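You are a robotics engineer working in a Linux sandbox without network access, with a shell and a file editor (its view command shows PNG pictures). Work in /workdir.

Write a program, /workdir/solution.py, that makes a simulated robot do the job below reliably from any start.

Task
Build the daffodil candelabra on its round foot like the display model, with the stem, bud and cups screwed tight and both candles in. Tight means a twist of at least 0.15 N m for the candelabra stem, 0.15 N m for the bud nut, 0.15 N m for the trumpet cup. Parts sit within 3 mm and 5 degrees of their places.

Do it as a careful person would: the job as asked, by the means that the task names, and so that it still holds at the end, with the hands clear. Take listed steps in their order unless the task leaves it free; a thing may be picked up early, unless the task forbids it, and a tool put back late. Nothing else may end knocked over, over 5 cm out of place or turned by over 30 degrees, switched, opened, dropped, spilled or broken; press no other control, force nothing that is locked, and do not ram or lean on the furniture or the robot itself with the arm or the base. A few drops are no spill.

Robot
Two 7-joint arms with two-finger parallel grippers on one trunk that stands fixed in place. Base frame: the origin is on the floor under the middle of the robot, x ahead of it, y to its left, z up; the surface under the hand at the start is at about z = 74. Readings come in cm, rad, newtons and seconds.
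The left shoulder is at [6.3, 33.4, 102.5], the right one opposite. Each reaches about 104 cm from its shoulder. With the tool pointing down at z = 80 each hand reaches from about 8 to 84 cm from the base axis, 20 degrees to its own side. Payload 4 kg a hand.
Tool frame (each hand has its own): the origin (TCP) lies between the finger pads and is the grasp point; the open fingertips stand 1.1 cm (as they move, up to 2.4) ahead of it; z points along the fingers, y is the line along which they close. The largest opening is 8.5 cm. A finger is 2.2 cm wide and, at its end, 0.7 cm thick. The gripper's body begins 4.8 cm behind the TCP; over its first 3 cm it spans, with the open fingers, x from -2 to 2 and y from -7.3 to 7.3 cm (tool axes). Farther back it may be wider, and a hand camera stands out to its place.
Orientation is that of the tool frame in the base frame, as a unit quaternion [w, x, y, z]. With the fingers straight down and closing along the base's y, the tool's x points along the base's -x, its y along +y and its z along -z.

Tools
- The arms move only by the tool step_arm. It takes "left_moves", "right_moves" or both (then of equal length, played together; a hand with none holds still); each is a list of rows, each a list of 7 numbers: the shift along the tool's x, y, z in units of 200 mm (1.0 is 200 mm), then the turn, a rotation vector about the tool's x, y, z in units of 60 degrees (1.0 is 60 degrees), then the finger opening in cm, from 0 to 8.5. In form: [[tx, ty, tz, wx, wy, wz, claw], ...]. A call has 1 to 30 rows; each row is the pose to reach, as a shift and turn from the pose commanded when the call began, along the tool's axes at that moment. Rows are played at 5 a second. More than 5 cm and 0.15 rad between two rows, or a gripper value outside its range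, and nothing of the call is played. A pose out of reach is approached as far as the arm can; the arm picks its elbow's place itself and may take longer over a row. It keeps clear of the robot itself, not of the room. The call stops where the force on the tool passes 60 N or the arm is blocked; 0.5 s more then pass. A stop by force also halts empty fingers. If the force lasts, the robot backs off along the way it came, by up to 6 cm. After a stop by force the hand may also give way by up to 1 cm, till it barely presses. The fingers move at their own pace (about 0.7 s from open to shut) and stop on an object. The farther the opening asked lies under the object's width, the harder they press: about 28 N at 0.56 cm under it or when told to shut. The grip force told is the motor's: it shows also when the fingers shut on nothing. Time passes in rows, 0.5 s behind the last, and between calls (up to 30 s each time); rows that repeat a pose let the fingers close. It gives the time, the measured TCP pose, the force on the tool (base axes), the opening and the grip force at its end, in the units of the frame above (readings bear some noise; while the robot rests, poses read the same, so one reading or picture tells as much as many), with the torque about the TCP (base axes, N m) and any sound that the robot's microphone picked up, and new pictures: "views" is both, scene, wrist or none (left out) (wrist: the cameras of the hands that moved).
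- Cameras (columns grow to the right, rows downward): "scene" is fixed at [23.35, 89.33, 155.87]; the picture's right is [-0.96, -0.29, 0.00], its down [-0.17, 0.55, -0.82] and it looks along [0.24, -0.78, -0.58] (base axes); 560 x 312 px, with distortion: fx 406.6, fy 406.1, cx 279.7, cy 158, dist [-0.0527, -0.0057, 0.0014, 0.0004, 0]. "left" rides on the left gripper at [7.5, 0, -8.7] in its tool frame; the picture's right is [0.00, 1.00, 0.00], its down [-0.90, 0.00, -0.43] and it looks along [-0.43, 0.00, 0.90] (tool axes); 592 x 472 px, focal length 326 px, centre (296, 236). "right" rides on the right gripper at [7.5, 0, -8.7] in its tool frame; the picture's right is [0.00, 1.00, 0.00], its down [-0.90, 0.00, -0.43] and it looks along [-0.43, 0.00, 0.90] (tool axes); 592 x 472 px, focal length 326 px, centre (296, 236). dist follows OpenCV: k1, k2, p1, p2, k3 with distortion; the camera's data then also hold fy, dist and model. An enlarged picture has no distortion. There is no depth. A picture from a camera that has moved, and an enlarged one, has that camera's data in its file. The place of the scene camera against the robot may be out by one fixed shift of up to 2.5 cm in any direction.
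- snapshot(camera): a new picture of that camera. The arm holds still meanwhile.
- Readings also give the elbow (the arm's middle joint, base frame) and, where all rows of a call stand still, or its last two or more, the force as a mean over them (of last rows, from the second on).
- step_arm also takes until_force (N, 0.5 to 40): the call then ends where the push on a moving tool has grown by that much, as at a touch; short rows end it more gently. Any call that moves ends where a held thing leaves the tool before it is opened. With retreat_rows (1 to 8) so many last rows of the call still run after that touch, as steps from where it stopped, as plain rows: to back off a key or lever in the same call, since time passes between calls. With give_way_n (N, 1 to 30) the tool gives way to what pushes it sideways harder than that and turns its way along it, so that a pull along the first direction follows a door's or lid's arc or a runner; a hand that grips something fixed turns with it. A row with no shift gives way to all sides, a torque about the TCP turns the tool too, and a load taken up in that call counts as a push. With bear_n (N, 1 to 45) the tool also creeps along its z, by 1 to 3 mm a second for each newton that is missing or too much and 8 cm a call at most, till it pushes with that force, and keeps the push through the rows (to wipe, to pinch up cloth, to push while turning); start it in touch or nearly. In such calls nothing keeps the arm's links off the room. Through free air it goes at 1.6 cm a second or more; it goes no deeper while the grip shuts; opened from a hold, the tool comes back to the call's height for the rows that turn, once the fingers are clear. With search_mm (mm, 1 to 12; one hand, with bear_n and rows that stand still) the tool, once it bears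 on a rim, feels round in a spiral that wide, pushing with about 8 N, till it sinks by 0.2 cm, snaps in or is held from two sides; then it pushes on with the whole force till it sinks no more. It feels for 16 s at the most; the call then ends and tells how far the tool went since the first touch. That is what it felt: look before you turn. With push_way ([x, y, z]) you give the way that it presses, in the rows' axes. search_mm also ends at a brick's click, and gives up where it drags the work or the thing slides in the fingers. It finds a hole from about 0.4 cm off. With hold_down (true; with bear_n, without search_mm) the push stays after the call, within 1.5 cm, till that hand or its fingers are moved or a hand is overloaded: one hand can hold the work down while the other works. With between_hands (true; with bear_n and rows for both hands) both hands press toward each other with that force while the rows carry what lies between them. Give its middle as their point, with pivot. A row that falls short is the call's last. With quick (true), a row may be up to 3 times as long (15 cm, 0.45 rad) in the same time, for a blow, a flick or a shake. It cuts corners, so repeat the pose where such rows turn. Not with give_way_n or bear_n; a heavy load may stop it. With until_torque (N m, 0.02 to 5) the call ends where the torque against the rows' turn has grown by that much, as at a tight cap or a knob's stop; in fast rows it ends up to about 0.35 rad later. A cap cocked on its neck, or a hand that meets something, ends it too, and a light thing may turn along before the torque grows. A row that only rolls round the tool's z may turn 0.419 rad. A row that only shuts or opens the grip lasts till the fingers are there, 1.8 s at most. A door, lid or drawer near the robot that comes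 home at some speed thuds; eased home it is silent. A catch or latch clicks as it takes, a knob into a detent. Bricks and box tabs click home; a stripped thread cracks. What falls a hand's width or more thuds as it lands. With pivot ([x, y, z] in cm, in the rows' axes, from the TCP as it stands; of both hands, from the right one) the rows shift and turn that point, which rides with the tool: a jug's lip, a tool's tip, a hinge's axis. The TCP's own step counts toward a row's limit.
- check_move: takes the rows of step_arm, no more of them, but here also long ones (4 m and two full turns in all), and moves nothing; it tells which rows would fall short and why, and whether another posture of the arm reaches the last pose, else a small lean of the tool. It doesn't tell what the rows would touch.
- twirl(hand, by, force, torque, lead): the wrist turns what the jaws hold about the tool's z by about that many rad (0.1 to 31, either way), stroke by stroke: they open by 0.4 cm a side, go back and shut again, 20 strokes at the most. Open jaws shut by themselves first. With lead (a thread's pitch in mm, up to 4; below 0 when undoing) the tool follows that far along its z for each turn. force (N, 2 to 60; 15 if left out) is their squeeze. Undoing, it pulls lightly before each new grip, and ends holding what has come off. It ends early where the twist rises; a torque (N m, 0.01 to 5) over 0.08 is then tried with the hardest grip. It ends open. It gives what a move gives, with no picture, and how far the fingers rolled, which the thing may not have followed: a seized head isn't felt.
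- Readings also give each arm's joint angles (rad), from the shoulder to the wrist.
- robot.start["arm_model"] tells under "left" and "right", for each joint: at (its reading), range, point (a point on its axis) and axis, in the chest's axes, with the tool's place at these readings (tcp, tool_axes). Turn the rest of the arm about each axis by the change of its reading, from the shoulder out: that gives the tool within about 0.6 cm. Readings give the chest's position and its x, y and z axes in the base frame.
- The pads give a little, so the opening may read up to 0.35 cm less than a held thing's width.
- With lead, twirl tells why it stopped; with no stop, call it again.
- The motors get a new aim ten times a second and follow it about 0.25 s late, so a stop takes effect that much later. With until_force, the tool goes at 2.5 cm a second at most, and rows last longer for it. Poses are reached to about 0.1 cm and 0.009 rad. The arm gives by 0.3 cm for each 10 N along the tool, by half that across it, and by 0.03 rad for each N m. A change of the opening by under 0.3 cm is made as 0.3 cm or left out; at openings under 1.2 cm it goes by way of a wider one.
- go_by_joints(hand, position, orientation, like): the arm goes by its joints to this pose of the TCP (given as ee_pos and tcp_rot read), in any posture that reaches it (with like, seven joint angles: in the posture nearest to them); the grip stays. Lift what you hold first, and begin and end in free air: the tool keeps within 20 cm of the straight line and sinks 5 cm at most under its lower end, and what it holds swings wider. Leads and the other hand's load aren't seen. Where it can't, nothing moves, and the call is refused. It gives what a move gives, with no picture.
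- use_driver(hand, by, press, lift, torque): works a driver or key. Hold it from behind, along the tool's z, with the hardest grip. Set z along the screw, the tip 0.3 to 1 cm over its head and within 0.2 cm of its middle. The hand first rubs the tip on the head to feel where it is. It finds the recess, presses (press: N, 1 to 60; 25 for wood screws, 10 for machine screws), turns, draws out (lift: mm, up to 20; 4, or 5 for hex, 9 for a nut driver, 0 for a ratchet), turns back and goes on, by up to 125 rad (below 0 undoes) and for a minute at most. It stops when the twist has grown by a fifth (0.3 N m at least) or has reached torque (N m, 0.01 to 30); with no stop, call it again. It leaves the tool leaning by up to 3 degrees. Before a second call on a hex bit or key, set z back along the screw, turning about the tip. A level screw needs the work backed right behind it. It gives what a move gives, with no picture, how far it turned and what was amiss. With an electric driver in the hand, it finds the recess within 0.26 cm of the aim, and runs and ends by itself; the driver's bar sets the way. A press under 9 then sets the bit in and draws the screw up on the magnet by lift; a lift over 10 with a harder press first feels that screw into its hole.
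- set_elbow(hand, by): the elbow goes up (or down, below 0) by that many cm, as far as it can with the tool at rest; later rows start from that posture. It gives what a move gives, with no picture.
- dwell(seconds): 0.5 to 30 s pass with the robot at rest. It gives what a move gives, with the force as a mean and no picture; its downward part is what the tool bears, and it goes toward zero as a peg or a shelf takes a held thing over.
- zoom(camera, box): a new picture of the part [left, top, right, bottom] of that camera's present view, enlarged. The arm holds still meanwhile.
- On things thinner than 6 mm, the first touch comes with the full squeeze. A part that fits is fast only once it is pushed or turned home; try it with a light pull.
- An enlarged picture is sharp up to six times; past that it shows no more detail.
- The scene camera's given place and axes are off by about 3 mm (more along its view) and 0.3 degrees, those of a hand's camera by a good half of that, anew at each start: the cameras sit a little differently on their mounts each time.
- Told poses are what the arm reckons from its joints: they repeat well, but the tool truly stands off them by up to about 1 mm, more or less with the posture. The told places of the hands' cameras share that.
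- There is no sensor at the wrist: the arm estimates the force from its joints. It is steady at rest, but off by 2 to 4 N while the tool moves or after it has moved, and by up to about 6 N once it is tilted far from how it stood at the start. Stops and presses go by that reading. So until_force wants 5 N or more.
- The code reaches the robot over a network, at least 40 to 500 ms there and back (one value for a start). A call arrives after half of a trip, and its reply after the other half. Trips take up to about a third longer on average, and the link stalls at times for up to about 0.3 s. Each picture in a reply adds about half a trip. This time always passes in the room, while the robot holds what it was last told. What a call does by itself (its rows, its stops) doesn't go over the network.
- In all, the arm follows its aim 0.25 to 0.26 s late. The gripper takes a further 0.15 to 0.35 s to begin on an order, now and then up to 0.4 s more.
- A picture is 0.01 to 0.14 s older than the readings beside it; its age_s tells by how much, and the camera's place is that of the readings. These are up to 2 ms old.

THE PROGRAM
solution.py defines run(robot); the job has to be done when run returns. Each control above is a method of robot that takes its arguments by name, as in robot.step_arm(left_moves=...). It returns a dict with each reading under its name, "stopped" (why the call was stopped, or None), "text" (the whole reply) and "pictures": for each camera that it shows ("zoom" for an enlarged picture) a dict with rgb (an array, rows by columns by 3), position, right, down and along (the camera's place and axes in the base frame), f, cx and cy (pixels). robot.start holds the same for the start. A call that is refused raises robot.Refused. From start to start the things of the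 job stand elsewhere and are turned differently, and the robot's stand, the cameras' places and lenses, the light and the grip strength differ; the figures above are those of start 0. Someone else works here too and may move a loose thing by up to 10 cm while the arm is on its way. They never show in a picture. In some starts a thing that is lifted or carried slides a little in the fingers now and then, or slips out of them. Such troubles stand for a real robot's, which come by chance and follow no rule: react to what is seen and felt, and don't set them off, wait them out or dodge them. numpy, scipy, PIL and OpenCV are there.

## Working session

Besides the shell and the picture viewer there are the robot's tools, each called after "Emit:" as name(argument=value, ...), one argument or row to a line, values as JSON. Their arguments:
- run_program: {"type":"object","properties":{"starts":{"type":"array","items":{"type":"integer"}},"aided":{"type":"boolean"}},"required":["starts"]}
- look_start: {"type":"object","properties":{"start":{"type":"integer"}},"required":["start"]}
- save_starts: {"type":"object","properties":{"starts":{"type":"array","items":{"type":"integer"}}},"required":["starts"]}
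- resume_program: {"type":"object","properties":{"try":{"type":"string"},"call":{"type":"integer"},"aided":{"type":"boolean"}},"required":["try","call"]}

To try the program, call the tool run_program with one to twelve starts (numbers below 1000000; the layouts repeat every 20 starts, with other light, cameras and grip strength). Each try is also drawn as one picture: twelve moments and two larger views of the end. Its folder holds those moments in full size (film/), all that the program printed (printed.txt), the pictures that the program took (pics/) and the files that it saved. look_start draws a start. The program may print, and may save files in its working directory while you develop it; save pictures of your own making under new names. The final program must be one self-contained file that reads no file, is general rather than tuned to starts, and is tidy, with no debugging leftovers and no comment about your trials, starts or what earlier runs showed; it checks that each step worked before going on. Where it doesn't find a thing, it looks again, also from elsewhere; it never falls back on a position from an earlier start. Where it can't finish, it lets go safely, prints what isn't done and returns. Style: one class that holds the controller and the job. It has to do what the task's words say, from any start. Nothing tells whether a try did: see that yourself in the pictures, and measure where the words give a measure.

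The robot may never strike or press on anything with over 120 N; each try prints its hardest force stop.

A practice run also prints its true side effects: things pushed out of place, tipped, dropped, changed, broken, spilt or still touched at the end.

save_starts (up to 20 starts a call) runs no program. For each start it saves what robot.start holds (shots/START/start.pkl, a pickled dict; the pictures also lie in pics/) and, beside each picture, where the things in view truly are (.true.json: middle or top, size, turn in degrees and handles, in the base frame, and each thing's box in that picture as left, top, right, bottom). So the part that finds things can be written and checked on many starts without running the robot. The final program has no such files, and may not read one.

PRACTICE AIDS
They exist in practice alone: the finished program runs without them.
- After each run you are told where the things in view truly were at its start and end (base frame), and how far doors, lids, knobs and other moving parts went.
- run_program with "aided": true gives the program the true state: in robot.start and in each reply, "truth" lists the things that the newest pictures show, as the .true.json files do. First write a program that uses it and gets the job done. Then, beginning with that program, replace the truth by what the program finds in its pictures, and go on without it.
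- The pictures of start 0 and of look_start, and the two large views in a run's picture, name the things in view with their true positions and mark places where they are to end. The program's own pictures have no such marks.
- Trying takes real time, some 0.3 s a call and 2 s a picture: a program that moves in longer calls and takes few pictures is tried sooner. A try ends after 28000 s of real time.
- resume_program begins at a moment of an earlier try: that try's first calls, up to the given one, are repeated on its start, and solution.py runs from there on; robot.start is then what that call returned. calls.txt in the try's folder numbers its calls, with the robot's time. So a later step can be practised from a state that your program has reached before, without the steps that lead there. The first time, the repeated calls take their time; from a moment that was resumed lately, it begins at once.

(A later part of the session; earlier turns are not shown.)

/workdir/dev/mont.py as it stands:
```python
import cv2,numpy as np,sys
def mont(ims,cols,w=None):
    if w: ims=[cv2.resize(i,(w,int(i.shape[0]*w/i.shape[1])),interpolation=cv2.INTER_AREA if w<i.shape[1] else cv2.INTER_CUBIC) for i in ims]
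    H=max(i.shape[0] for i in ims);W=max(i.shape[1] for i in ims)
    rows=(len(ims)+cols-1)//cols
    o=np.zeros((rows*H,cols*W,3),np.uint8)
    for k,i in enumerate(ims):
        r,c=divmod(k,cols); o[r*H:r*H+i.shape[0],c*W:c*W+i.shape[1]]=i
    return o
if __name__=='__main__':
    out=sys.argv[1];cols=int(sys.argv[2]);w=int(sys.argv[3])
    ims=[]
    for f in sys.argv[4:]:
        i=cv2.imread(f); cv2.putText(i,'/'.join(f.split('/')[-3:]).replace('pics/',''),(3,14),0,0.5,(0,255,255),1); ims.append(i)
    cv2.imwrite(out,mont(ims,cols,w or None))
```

View /workdir/view/a.png

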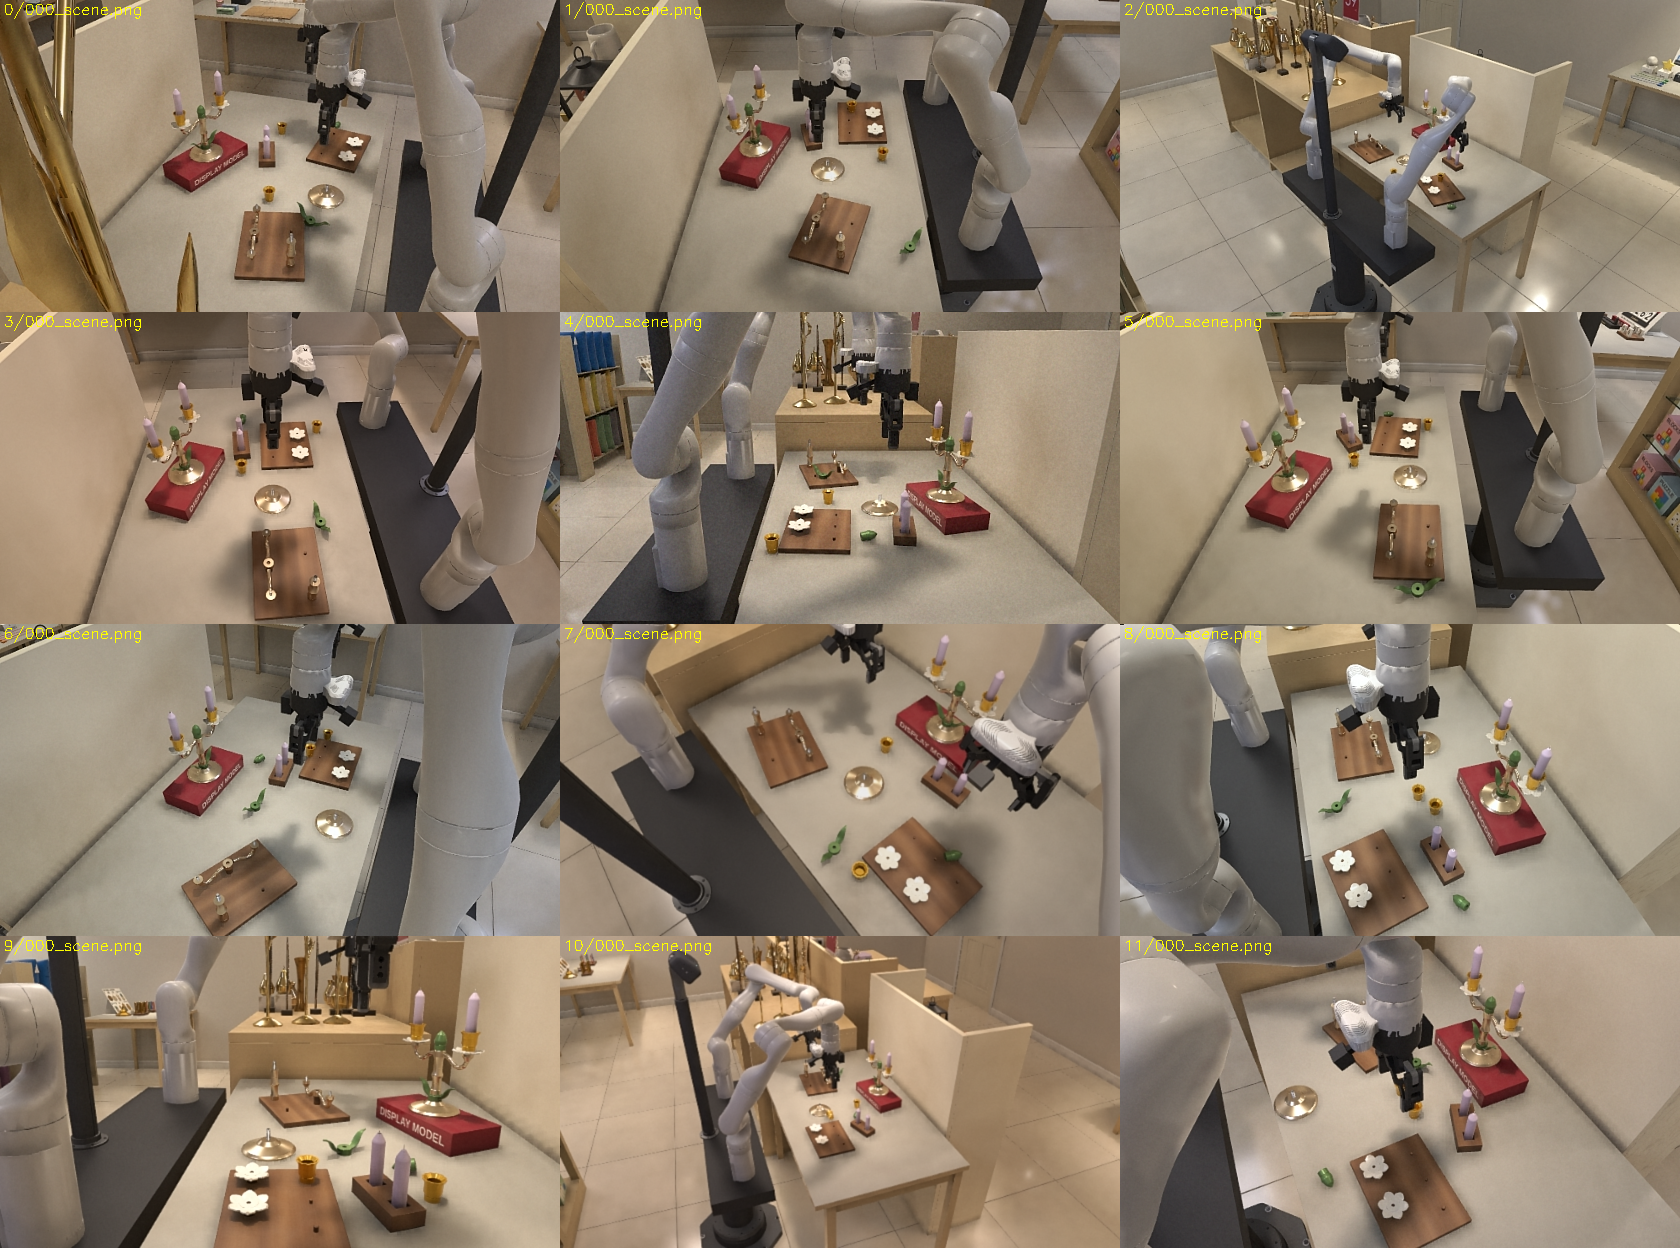

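View /workdir/view/b.png

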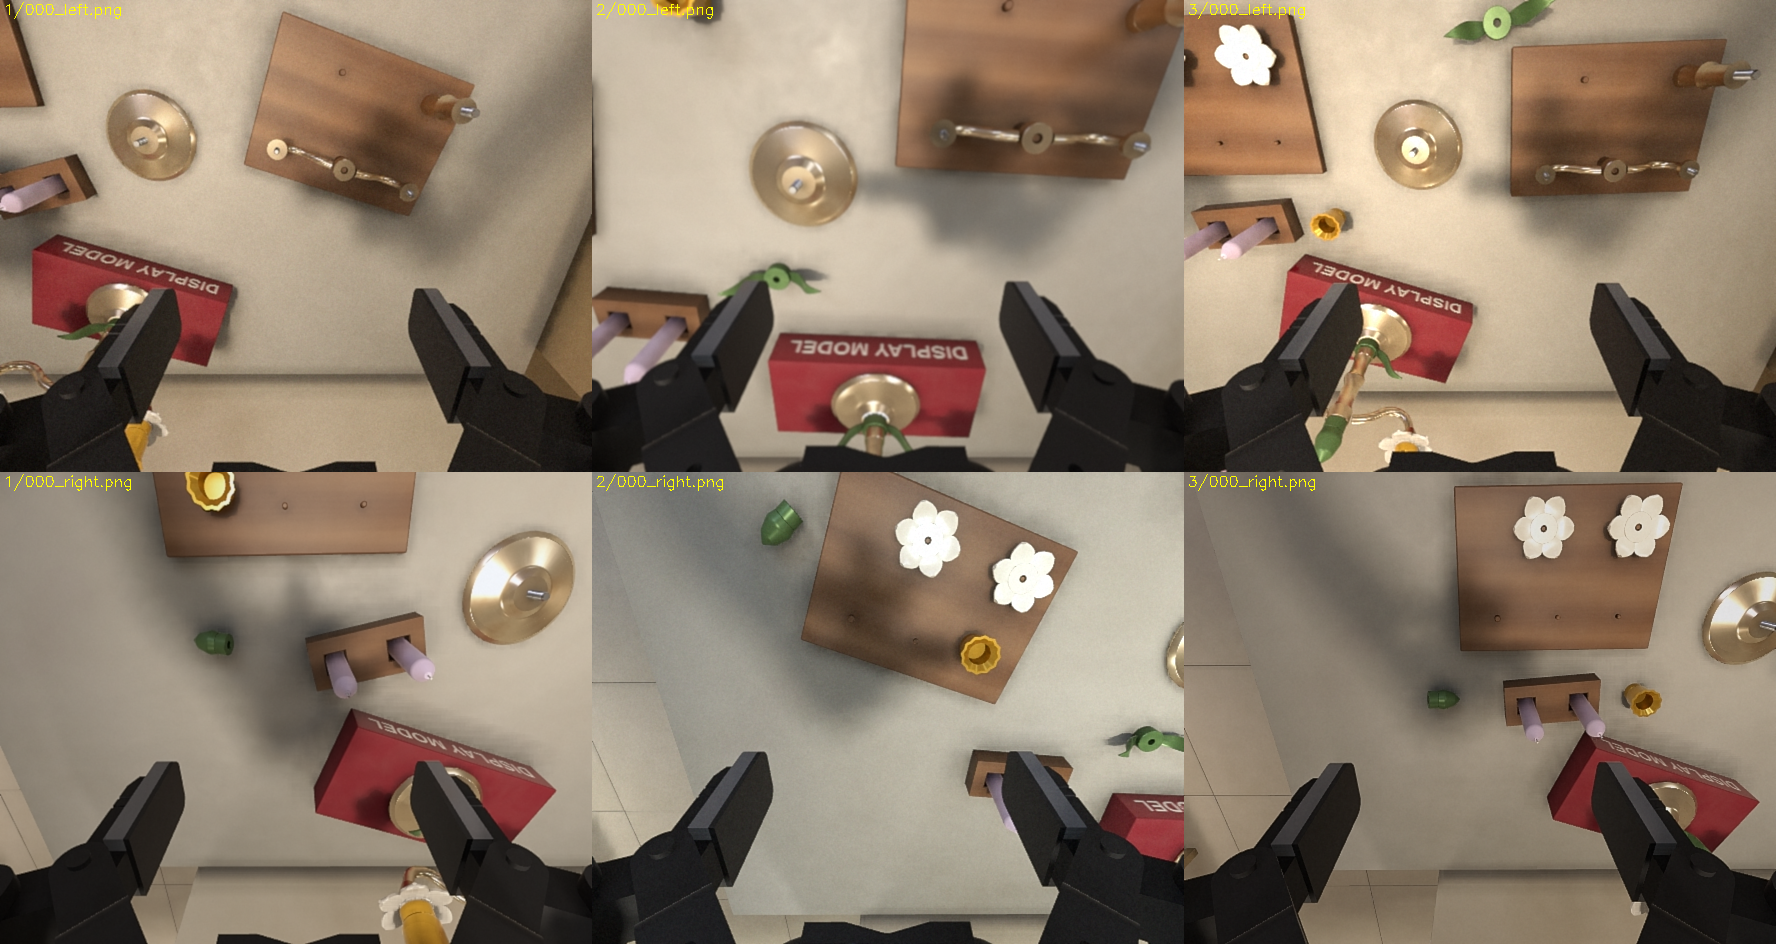

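```bash
cd /workdir; cat > dev/base0.py <<'E'
import numpy as np, pickle, time, cv2
from scipy.spatial.transform import Rotation as Rot

def q2R(q): return Rot.from_quat([q[1],q[2],q[3],q[0]]).as_matrix()
def R2q(R):
    x,y,z,w=Rot.from_matrix(R).as_quat(); return [float(w),float(x),float(y),float(z)]
def Rz(a): return Rot.from_euler('z',a,degrees=True).as_matrix()
def Ry(a): return Rot.from_euler('y',a,degrees=True).as_matrix()
def Rx(a): return Rot.from_euler('x',a,degrees=True).as_matrix()
DOWN=np.diag([-1.,1,-1])
def tool(yaw=0,tilt=0):
    "fingers down, then leaned forward (toward the yaw heading) by tilt"
    return Rz(yaw)@Ry(-tilt)@DOWN
CAMP=np.array([7.5,0,-8.7]); CAMA=np.array([-0.431,0,0.902])
class C:
    def __init__(s,robot):
        s.r=robot; s.last=robot.start; s.claw={'left':8.5,'right':8.5}; s.n=0
    def pose(s,h): return np.array(s.last[h+'_ee_pos'],float), q2R(s.last[h+'_tcp_rot'])
    def call(s,name,**k):
        r=getattr(s.r,name)(**k)
        if 'left_ee_pos' in r: s.last=r
        return r
    def rows(s,h,p,R,claw=None,step=4.5,ang=0.14,n=None):
        p0,R0=s.pose(h)
        if claw is not None: s.claw[h]=claw
        d=R0.T@(np.array(p,float)-p0); w=Rot.from_matrix(R0.T@R).as_rotvec()
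        n=n or max(1,int(np.ceil(max(np.linalg.norm(d)/step,np.linalg.norm(w)/ang))))
        return [[*map(float,d*k/n/20),*map(float,w*k/n/(np.pi/3)),s.claw[h]] for k in range(1,n+1)]
    def move(s,h,p,R=None,claw=None,step=4.5,ang=0.14,**k):
        if R is None: R=s.pose(h)[1]
        while True:
            rows=s.rows(h,p,R,claw,step,ang)
            r=s.call('step_arm',**{h+'_moves':rows[:30]},**k)
            if len(rows)<=30 or r['stopped']: break
        if r['stopped']: print('STOP',h,r['stopped'])
        return r
    def save(s,pic,name):
        pickle.dump(pic,open(name+'.pkl','wb'))
    def snap(s,cam,name):
        r=s.call('snapshot',camera=cam); p=r['pictures'][cam]; s.save(p,name); return p
    def zoom(s,cam,box,name):
        r=s.call('zoom',camera=cam,box=[float(b) for b in box]); p=r['pictures']['zoom']; s.save(p,name); return p
    def aim(s,h,target,dist,yaw,tilt):
        R=tool(yaw,tilt); cam=np.array(target)-dist*(R@CAMA); return s.move(h,cam-R@CAMP,R)
E
cat > dev/e1.py <<'E'
def run(robot):
    c=C(robot)
    r=c.move('left',[45,15,112],tool(0,0)); print(r['text']); print({k:v for k,v in r.items() if k not in('text','pictures')})
    c.move('right',[40,-40,112],tool(0,0))
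    c.aim('left',[70.7,-5.5,93],36,-20,45)
    print(c.last['text'])
    c.snap('left','m0')
    p=c.zoom('left',[146,86,446,386],'m1'); print({k:(v if k!='rgb' else v.shape) for k,v in p.items()})
    p=c.zoom('left',[246,86,346,186],'m2'); print({k:(v if k!='rgb' else v.shape) for k,v in p.items()})
    p=c.zoom('left',[226,250,366,360],'m3'); print({k:(v if k!='rgb' else v.shape) for k,v in p.items()})
    p=c.zoom('left',[146,100,276,240],'m4'); print({k:(v if k!='rgb' else v.shape) for k,v in p.items()})
    r=robot.check_move(left_moves=[[0,0,0.5,0,0,0,8.5],[0,0,3.5,0,0,0,8.5]]); print(r)
E
cat dev/base0.py dev/e1.py > solution.py
```

```text
(no output)
```

Emit:
run_program(
  starts=[3],
  aided=true,
)

```text
start 3: the program ran to its end; ended at 6 s after 9 calls; force stops 0; side effects: none; picture: runs/002_start3/film.png
truly, at the start (base frame, cm): candelabra foot middle [45.0, 2.3, 76.3], turned -6.0 degrees; leaf collar middle [32.1, 11.8, 76.1], turned -74.0 degrees; candelabra arm middle [46.8, 25.3, 78.6], turned -88.0 degrees; petal ring middle [35.2, -14.4, 77.0], turned -89.0 degrees; lilac candle middle [54.7, -17.8, 79.8], turned -85.0 degrees; petal ring middle [35.3, -23.9, 77.0], turned -89.0 degrees; lilac candle middle [55.3, -24.4, 79.8], turned -85.0 degrees; candelabra stem middle [37.1, 32.5, 80.8], turned -88.0 degrees; bud nut middle [54.9, -35.1, 75.2], turned 55.0 degrees; trumpet cup middle [54.4, -9.8, 75.9], turned 166.0 degrees; trumpet cup middle [27.8, -28.4, 75.9], turned -60.0 degrees; parts board middle [39.8, -21.4, 75.5], turned -89.0 degrees; candle block middle [55.0, -21.1, 75.3], turned -85.0 degrees; finished display model middle [70.7, -5.5, 92.1], turned -110.0 degrees; parts board middle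 [42.3, 25.2, 76.4], turned -88.0 degrees; display riser middle [70.7, -5.5, 76.5], turned -110.0 degrees
truly, at the end (base frame, cm): candelabra foot middle [45.0, 2.3, 76.3], turned -6.0 degrees; leaf collar middle [32.1, 11.8, 76.1], turned -74.0 degrees; candelabra arm middle [46.8, 25.3, 78.6], turned -88.0 degrees; petal ring middle [35.2, -14.4, 77.0], turned -89.0 degrees; lilac candle middle [54.7, -17.8, 79.8], turned -85.0 degrees; petal ring middle [35.3, -23.9, 77.0], turned -89.0 degrees; lilac candle middle [55.3, -24.4, 79.8], turned -85.0 degrees; candelabra stem middle [37.1, 32.5, 80.8], turned -88.0 degrees; bud nut middle [54.9, -35.1, 75.2], turned 55.0 degrees; trumpet cup middle [54.4, -9.8, 75.9], turned 166.0 degrees; trumpet cup middle [27.8, -28.4, 75.9], turned -60.0 degrees; finished display model middle [70.7, -5.5, 92.1], turned -110.0 degrees; display riser middle [70.7, -5.5, 76.5], turned -110.0 degrees; candle block middle [55.0, -21.1, 75.3], turned -85.0 degrees; parts board middle [42.3, 25.2, 76.4], turned -88.0 degrees; parts board middle [39.8, -21.4, 75.5], turned -89.0 degrees
: joint 4 at its end (1 is at the shoulder); short by 12.6 cm and 0.0 rad; no clear posture reaches the last pose from here)', 'left hand would fall short': 'row 2 (row 2: joint 4 at its end (1 is at the shoulder); short by 12.6 cm and 0.0 rad; no clear posture reaches the last pose from here)', 'truth': [{'name': 'candelabra foot', 'centre': [45.0, 2.3, 76.3], 'size': [11.1, 11.1, 4.7], 'yaw': -6.0, 'tilt': 0, 'foot_top_z': [74.0, 78.7]}, {'name': 'leaf collar', 'centre': [32.1, 11.8, 76.1], 'size': [11.3, 3.0, 4.2], 'yaw': -74.0, 'tilt': 0, 'foot_top_z': [74.0, 78.2]}, {'name': 'candelabra arm', 'centre': [46.8, 25.3, 78.6], 'size': [18.2, 2.5, 5.1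], 'yaw': -88.0, 'tilt': 0, 'foot_top_z': [76.0, 81.1]}, {'name': 'petal ring', 'centre': [35.2, -14.4, 77.0], 'size': [6.2, 5.5, 0.8], 'yaw': -89.0, 'tilt': 0, 'foot_top_z': [76.6, 77.4]}, {'name': 'lilac candle', 'centre': [54.7, -17.8, 79.8], 'size': [2.1, 2.1, 10.0], 'yaw': -85.0, 'tilt': 0, 'foot_top_z': [74.8, 84.8]}, {'name': 'petal ring', 'centre': [35.3, -23.9, 77.0], 'size': [6.2, 5.5, 0.8], 'yaw': -89.0, 'tilt': 0, 'foot_top_z': [76.6, 77.4]}, {'name': 'lilac candle', 'centre': [55.3, -24.4, 79.8], 'size': [2.1, 2.1, 10.0], 'yaw': -85.0, 'tilt': 0, 'foot_top_z': [74.8, 84.8]}, {'name': 'candelabra stem', 'centre': [37.1, 32.5, 80.8], 'size': [2.5, 2.5, 10.8], 'yaw': -88.0, 'tilt': 0, 'foot_top_z': [75.4, 86.2]}, {'name': 'bud nut', 'centre': [54.9, -35.1, 75.2], 'size': [2.6, 2.6, 4.2], 'yaw': 55.0, 'tilt': 106, 'foot_top_z': [73.2, 77.2]}, {'name': 'trumpet cup', 'centre': [54.4, -9.8, 75.9], 'size': [3.4, 3.2, 3.8], 'yaw': 166.0, 'tilt': 0, 'foot_top_z': [74.0, 77.8]}, {'name': 'trumpet cup', 'centre': [27.8, -28.4, 75.9], 'size': [3.4, 3.2, 3.8], 'yaw': -60.0, 'tilt': 0, 'foot_top_z': [74.0, 77.8]}, {'name': 'finished display model', 'centre': [70.7, -5.5, 92.1], 'size': [22.2, 11.1, 26.2], 'yaw': -110.0, 'tilt': 0, 'foot_top_z': [79.0, 105.2]}, {'name': 'display riser', 'centre': [70.7, -5.5, 76.5], 'size': [26.0, 13.0, 5.0], 'yaw': -110.0, 'tilt': 0, 'foot_top_z': [74.0, 79.0]}, {'name': 'candle block', 'centre': [55.0, -21.1, 75.3], 'size': [12.0, 5.5, 2.6], 'yaw': -85.0, 'tilt': 0, 'foot_top_z': [74.0, 76.6]}, {'name': 'parts board', 'centre': [42.3, 25.2, 76.4], 'size': [23.0, 17.0, 4.9], 'yaw': -88.0, 'tilt': 0, 'foot_top_z': [74.0, 78.9]}, {'name': 'parts board', 'centre': [39.8, -21.4, 75.5], 'size': [23.0, 17.0, 3.0], 'yaw': -89.0, 'tilt': 0, 'foot_top_z':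 [74.0, 77.0]}], 'pictures': {}}
```

```bash
cd /workdir; ls -R runs/002_start3 | head -60; cut -c1-600 runs/002_start3/printed.txt | grep -v truth; cat runs/002_start3/calls.txt; ls
```

```text
runs/002_start3:
calls.txt
film
film.png
m0.pkl
m1.pkl
m2.pkl
m3.pkl
m4.pkl
pics
printed.txt
solution.py

runs/002_start3/film:
00_0s.png
01_0s.png
02_0s.png
03_5s.png
04_5s.png
05_5s.png
06_5s.png
07_5s.png
08_5s.png
09_6s.png
10_6s.png
11_6s.png

runs/002_start3/pics:
000_left.json
000_left.png
000_right.json
000_right.png
000_scene.json
000_scene.png
004_left.json
004_left.png
005_zoom.json
005_zoom.png
006_zoom.json
006_zoom.png
008_zoom.json
008_zoom.png
009_zoom.json
009_zoom.png
t: 1.1
left_ee_pos: [44.99, 15.03, 112.0]
left_tcp_rot: [0.001, 0.001, 1.0, -0.001]
left_force: [-0.2, -1.6, -1.4]
left_torque: [0.26, -0.1, 0.08]
left_gripper_width: 8.52
left_grasp_force: 0.1
left_joint angles: [0.148, 0.304, -0.407, 1.285, 0.119, 1.574, 2.606]
left_elbow: [18.29, 31.79, 142.7]
right_ee_pos: [44.97, -30.54, 106.11]
right_tcp_rot: [0.001, 0.0, 1.0, 0.0]
right_force: [-0.2, -0.1, 0.4]
right_torque: [0.09, 0.02, 0.08]
right_gripper_width: 8.52
right_grasp_force: 0.2
right_joint angles: [-0.826, 0.616, -1.525, 1.559, 0.616, 1.553, 2.44]
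right_elbow: [21.31, -51.21, 137.19]
left joints allow a turn about the tool's z of: [0.524, -5.934]
chest position: [-0.01, -0.02, 102.47]
chest axes: [[1.0, 0.0, 0.0], [0.0, 1.0, 0.0], [0.0, 0.0, 1.0]]
{'stopped': None, 't': 1.1, 'left_ee_pos': [44.99, 15.03, 112.0], 'left_tcp_rot': [0.001, 0.001, 1.0, -0.001], 'left_force': [-0.2, -1.6, -1.4], 'left_torque': [0.26, -0.1, 0.08], 'left_gripper_width': 8.52, 'left_grasp_force': 0.1, 'left_joint angles': [0.148, 0.304, -0.407, 1.285, 0.119, 1.574, 2.606], 'left_elbow': [18.29, 31.79, 142.7], 'right_ee_pos': [44.97, -30.54, 106.11], 'right_tcp_rot': [0.001, 0.0, 1.0, 0.0], 'right_force': [-0.2, -0.1, 0.4], 'right_torque': [0.09, 0.02, 0.08], 'right_gripper_width': 8.52, 'right_grasp_force': 0.2, 'right_joint angles': [-0.826, 0.616, -1.525, 1.55
t: 4.7
left_ee_pos: [49.62, 2.23, 104.18]
left_tcp_rot: [0.376, 0.16, 0.91, -0.066]
left_force: [-0.3, -1.6, -1.2]
left_torque: [0.14, -0.19, 0.25]
left_gripper_width: 8.52
left_grasp_force: 0.2
left_joint angles: [0.616, 0.175, -0.197, 2.004, 1.004, 0.412, 1.864]
left_elbow: [12.2, 29.29, 143.89]
right_ee_pos: [39.98, -40.02, 111.98]
right_tcp_rot: [0.001, 0.0, 1.0, 0.0]
right_force: [0.0, -0.8, 0.2]
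right_torque: [0.18, 0.13, 0.11]
right_gripper_width: 8.52
right_grasp_force: 0.0
right_joint angles: [-1.218, 0.581, -1.752, 1.515, 0.579, 1.717, 2.669]
right_elbow: [12.62, -54.72, 137.98]
left joints allow a turn about the tool's z of: [1.222, -6.283]
chest position: [-0.01, -0.02, 102.47]
chest axes: [[1.0, 0.0, 0.0], [0.0, 1.0, 0.0], [0.0, 0.0, 1.0]]
{'position': array([ 38.77,   6.06, 105.02]), 'right': array([ 3.402e-01,  9.404e-01, -6.000e-04]), 'down': array([ 0.3159, -0.1137,  0.9419]), 'along': array([ 0.8857, -0.3207, -0.3357]), 'f': 513.1, 'cx': 296.0, 'cy': 236.0, 'age_s': 0.095, 'rgb': (472, 592, 3)}
{'position': array([ 38.78,   6.06, 105.01]), 'right': array([ 3.403e-01,  9.404e-01, -4.000e-04]), 'down': array([ 0.3159, -0.1139,  0.9419]), 'along': array([ 0.8857, -0.3207, -0.3357]), 'f': 1539.2, 'cx': 296.0, 'cy': 708.0, 'age_s': 0.089, 'rgb': (472, 592, 3)}
{'position': array([ 38.78,   6.06, 105.01]), 'right': array([ 3.404e-01,  9.403e-01, -4.000e-04]), 'down': array([ 0.3159, -0.114 ,  0.9419]), 'along': array([ 0.8857, -0.3207, -0.3357]), 'f': 1379.0, 'cx': 296.0, 'cy': -55.8, 'age_s': 0.082, 'rgb': (472, 592, 3)}
{'position': array([ 38.78,   6.06, 105.01]), 'right': array([ 3.404e-01,  9.403e-01, -3.000e-04]), 'down': array([ 0.3159, -0.114 ,  0.9419]), 'along': array([ 0.8856, -0.3207, -0.3358]), 'f': 1099.5, 'cx': 582.6, 'cy': 458.5, 'age_s': 0.098, 'rgb': (472, 592, 3)}
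1 1.1 s step_arm
2 2.3 s step_arm
3 4.7 s step_arm
4 4.8 s snapshot
5 4.9 s zoom
6 5.1 s zoom
7 5.2 s zoom
8 5.4 s zoom
9 5.5 s check_move
dev
pics
runs
shots
solution.py
start0
view
```

```bash
cd /workdir; P=runs/002_start3/pics; python3 dev/mont.py view/a.png 3 0 $P/004_left.png $P/00{5,6,8,9}_zoom.png
```

```text
(no output)
```

View /workdir/view/a.png

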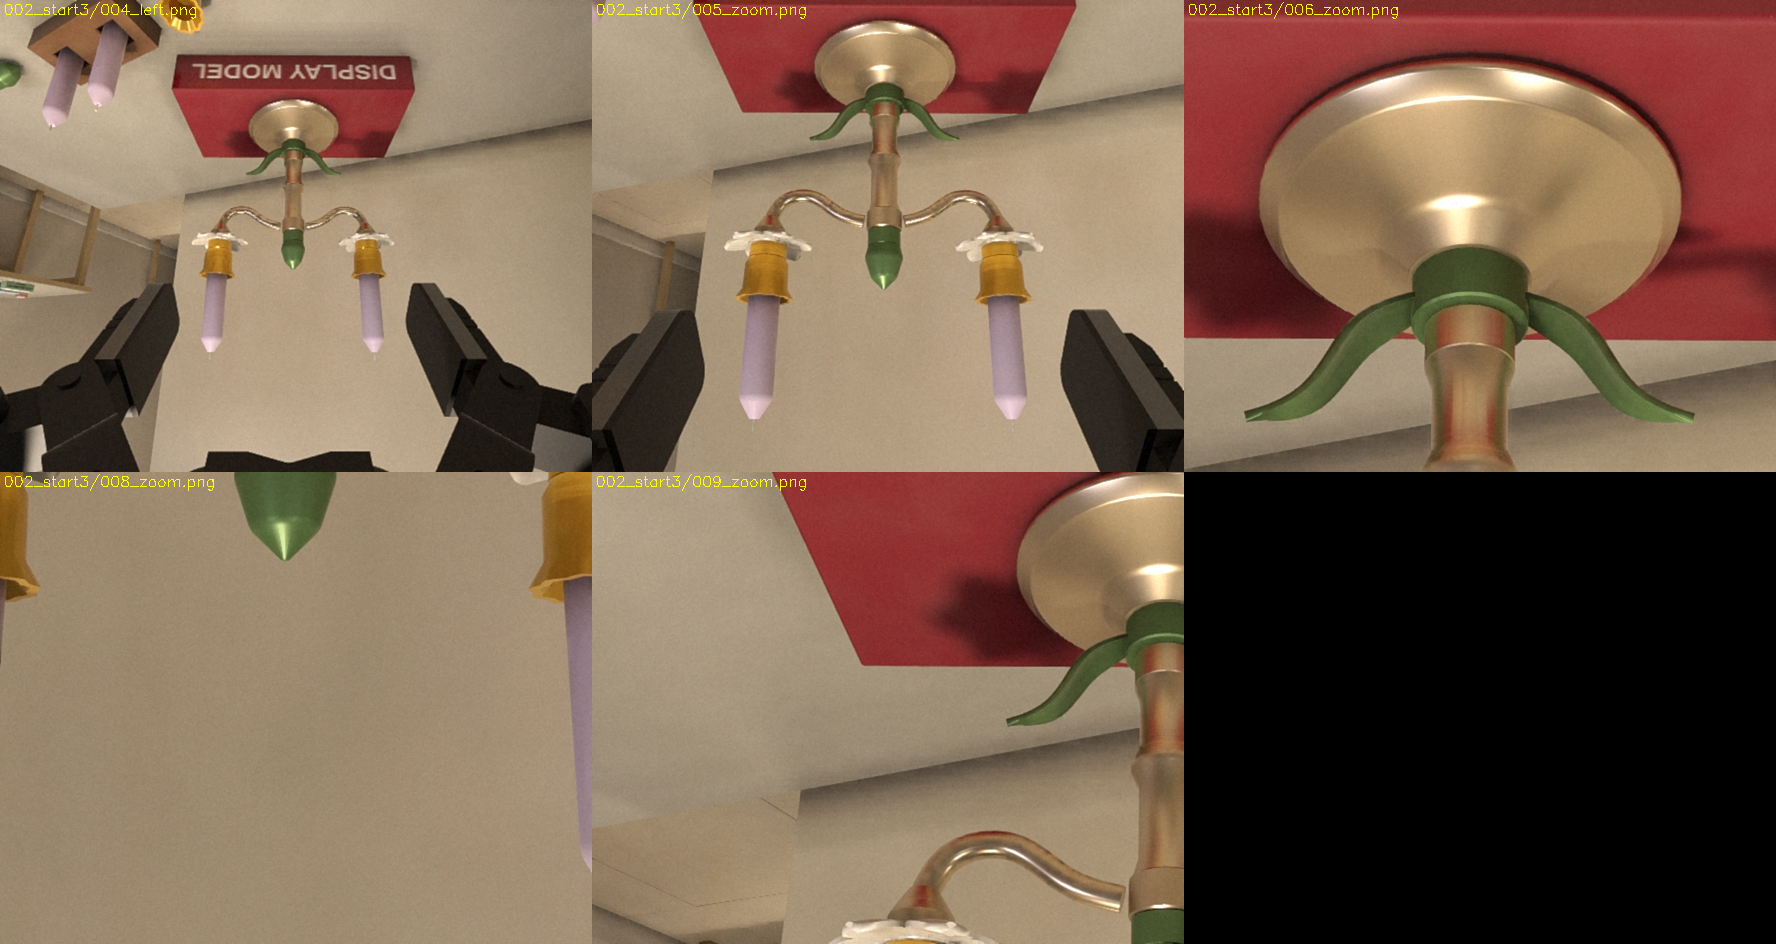

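```bash
cd /workdir; cat >> dev/base0.py <<'E'
    def cam(s,h):
        p,R=s.pose(h); return p+R@CAMP, R@np.array([0,1.,0]), R@np.array([-0.9024,0,-0.431]), R@CAMA
    def zoomat(s,h,X,half,name):
        o,r,d,a=s.cam(h); v=np.array(X)-o; z=v@a
        u=296+326.1*(v@r)/z; w=236+326.1*(v@d)/z; k=326.1*half/z
        return s.zoom(h,[max(0,u-k*1.25),max(0,w-k),min(591,u+k*1.25),min(471,w+k)],name)
E
cat > dev/e1.py <<'E'
def run(robot):
    c=C(robot)
    c.move('left',[45,25,112],tool(0,0))
    c.move('right',[40,-40,112],tool(0,0))
    c.aim('left',[82.8,1.7,93],36,8,55)
    c.zoomat('left',[82.8,1.7,92],14,'model')
    c.zoomat('left',[82.8,1.7,85],5,'model_low')
    c.zoomat('left',[82.8,1.7,95],5,'model_mid')
    c.zoomat('left',[81.7,9.6,96],5,'model_cup')
    c.move('left',[45,25,112],tool(0,0))
    c.aim('left',[61.2,26.8,79],30,-3,30)
    c.zoomat('left',[61.2,26.8,79],8.5,'arm')
    c.zoomat('left',[61.2,26.8,79],4,'arm_hub')
    c.zoomat('left',[60.8,18.8,79],4,'arm_end')
    c.zoomat('left',[52.2,34.8,81],6,'stem')
    c.zoomat('left',[70,30.6,76],6,'collar')
    c.move('left',[45,25,112],tool(0,0))
    c.aim('left',[49.9,0.8,77],28,-60,30)
    c.zoomat('left',[49.9,0.8,76],5,'foot')
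    c.zoomat('left',[53,-6.9,75.4],3.5,'cuplie')
    c.move('left',[45,25,112],tool(0,0))
    c.move('left',[45,35,112],tool(0,0))
    c.aim('right',[65.4,-10.6,75.2],28,30,20)
    c.zoomat('right',[65.4,-10.6,75.2],3.5,'bud')
    c.zoomat('right',[69,-2.4,76],3.5,'cup')
    c.zoomat('right',[64.5,-21.3,79],6,'candles')
    c.move('right',[40,-40,112],tool(0,0))
    c.aim('right',[42.6,-25.6,77],28,75,35)
    c.zoomat('right',[42.6,-25.6,77],3.5,'petal')
    c.zoomat('right',[47,-23,76],9,'board')
E
cat dev/base0.py dev/e1.py > solution.py
```

```text
(no output)
```

Emit:
run_program(
  starts=[10],
)

```text
start 10: the program ran to its end; ended at 27 s after 28 calls; force stops 0; side effects: none; picture: runs/003_start10/film.png
truly, at the start (base frame, cm): candelabra foot middle [49.9, 0.8, 76.3], turned -80.0 degrees; leaf collar middle [70.0, 30.6, 76.1], turned 31.0 degrees; candelabra arm middle [61.2, 26.8, 78.6], turned -93.0 degrees; petal ring middle [42.6, -16.1, 77.0], turned -90.0 degrees; lilac candle middle [63.4, -18.2, 79.8], turned -70.0 degrees; petal ring middle [42.6, -25.6, 77.0], turned -90.0 degrees; lilac candle middle [65.6, -24.4, 79.8], turned -70.0 degrees; candelabra stem middle [52.2, 34.8, 80.8], turned -93.0 degrees; bud nut middle [65.4, -10.6, 75.2], turned -108.0 degrees; trumpet cup middle [53.0, -6.9, 75.4], turned -18.0 degrees; trumpet cup middle [69.0, -2.4, 75.9], turned 176.0 degrees; parts board middle [56.7, 27.0, 76.4], turned -93.0 degrees; parts board middle [47.1, -23.1, 75.5], turned -90.0 degrees; finished display model middle [82.8, 1.7, 92.1], turned -82.0 degrees; candle block middle [64.5, -21.3, 75.3], turned -70.0 degrees; display riser middle [82.8, 1.7, 76.5], turned -82.0 degrees
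truly, at the end (base frame, cm): candelabra foot middle [49.9, 0.8, 76.3], turned -80.0 degrees; leaf collar middle [70.0, 30.6, 76.1], turned 31.0 degrees; candelabra arm middle [61.2, 26.8, 78.6], turned -93.0 degrees; petal ring middle [42.6, -16.1, 77.0], turned -90.0 degrees; lilac candle middle [63.4, -18.2, 79.8], turned -70.0 degrees; petal ring middle [42.6, -25.6, 77.0], turned -90.0 degrees; lilac candle middle [65.6, -24.4, 79.8], turned -70.0 degrees; candelabra stem middle [52.2, 34.8, 80.8], turned -93.0 degrees; bud nut middle [65.4, -10.6, 75.2], turned -108.0 degrees; trumpet cup middle [53.0, -6.9, 75.4], turned -18.0 degrees; trumpet cup middle [69.0, -2.4, 75.9], turned 176.0 degrees; parts board middle [47.1, -23.1, 75.5], turned -90.0 degrees; candle block middle [64.5, -21.3, 75.3], turned -70.0 degrees; parts board middle [56.7, 27.0, 76.4], turned -93.0 degrees
```

```bash
cd /workdir; cat > dev/rect.py <<'E'
import pickle,numpy as np,cv2,sys
sys.path.insert(0,'dev')
from mont import mont
def proj(p,X):
    v=np.asarray(X,float)-p['position']; z=v@p['along']
    return np.stack([p['cx']+p['f']*(v@p['right'])/z,p['cy']+p['f']*(v@p['down'])/z],-1)
def rect(p,xy,z0,z1,half,ppc,u=None,z_ref=74,grid=True):
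    "vertical plane through xy facing the camera"
    if u is None:
        d=np.array(xy)-p['position'][:2]; d/=np.linalg.norm(d); u=np.array([d[1],-d[0],0])
    a=np.arange(-half,half,1/ppc); z=np.arange(z1,z0,-1/ppc)
    X=np.array([*xy,0])+a[None,:,None]*u+z[:,None,None]*np.array([0,0,1.])
    m=proj(p,X).astype(np.float32)
    im=cv2.remap(p['rgb'][...,::-1].copy(),m[...,0]-.5,m[...,1]-.5,cv2.INTER_CUBIC)
    if grid:
        o=im.copy()
        for k in range(int(np.ceil(z0-z_ref)),int(z1-z_ref)+1):
            y=int(round((z1-z_ref-k)*ppc)); cv2.line(o,(0,y),(im.shape[1],y),(255,255,0),1); cv2.putText(im,str(k),(2,y-2),0,.45,(255,0,0),1)
        for k in range(-int(half),int(half)+1):
            x=int(round((k+half)*ppc)); cv2.line(o,(x,0),(x,im.shape[0]),(255,255,0),1); cv2.putText(im,str(k),(x+2,12),0,.4,(255,0,0),1)
        im=cv2.addWeighted(im,.7,o,.3,0)
    return im
def L(run,n): return pickle.load(open(f'runs/{run}/{n}.pkl','rb'))
E
python3 - <<'E'
import sys; sys.path.insert(0,'dev')
from rect import *
R='003_start10'
ims=[L(R,n)['rgb'][::-1,::-1,::-1].copy() for n in 'model model_low model_mid model_cup arm arm_hub arm_end stem collar foot cuplie bud cup candles petal board'.split()]
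cv2.imwrite('view/a.png',mont(ims[:9],3)); cv2.imwrite('view/b.png',mont(ims[9:],3))
E
```

```text
(no output)
```

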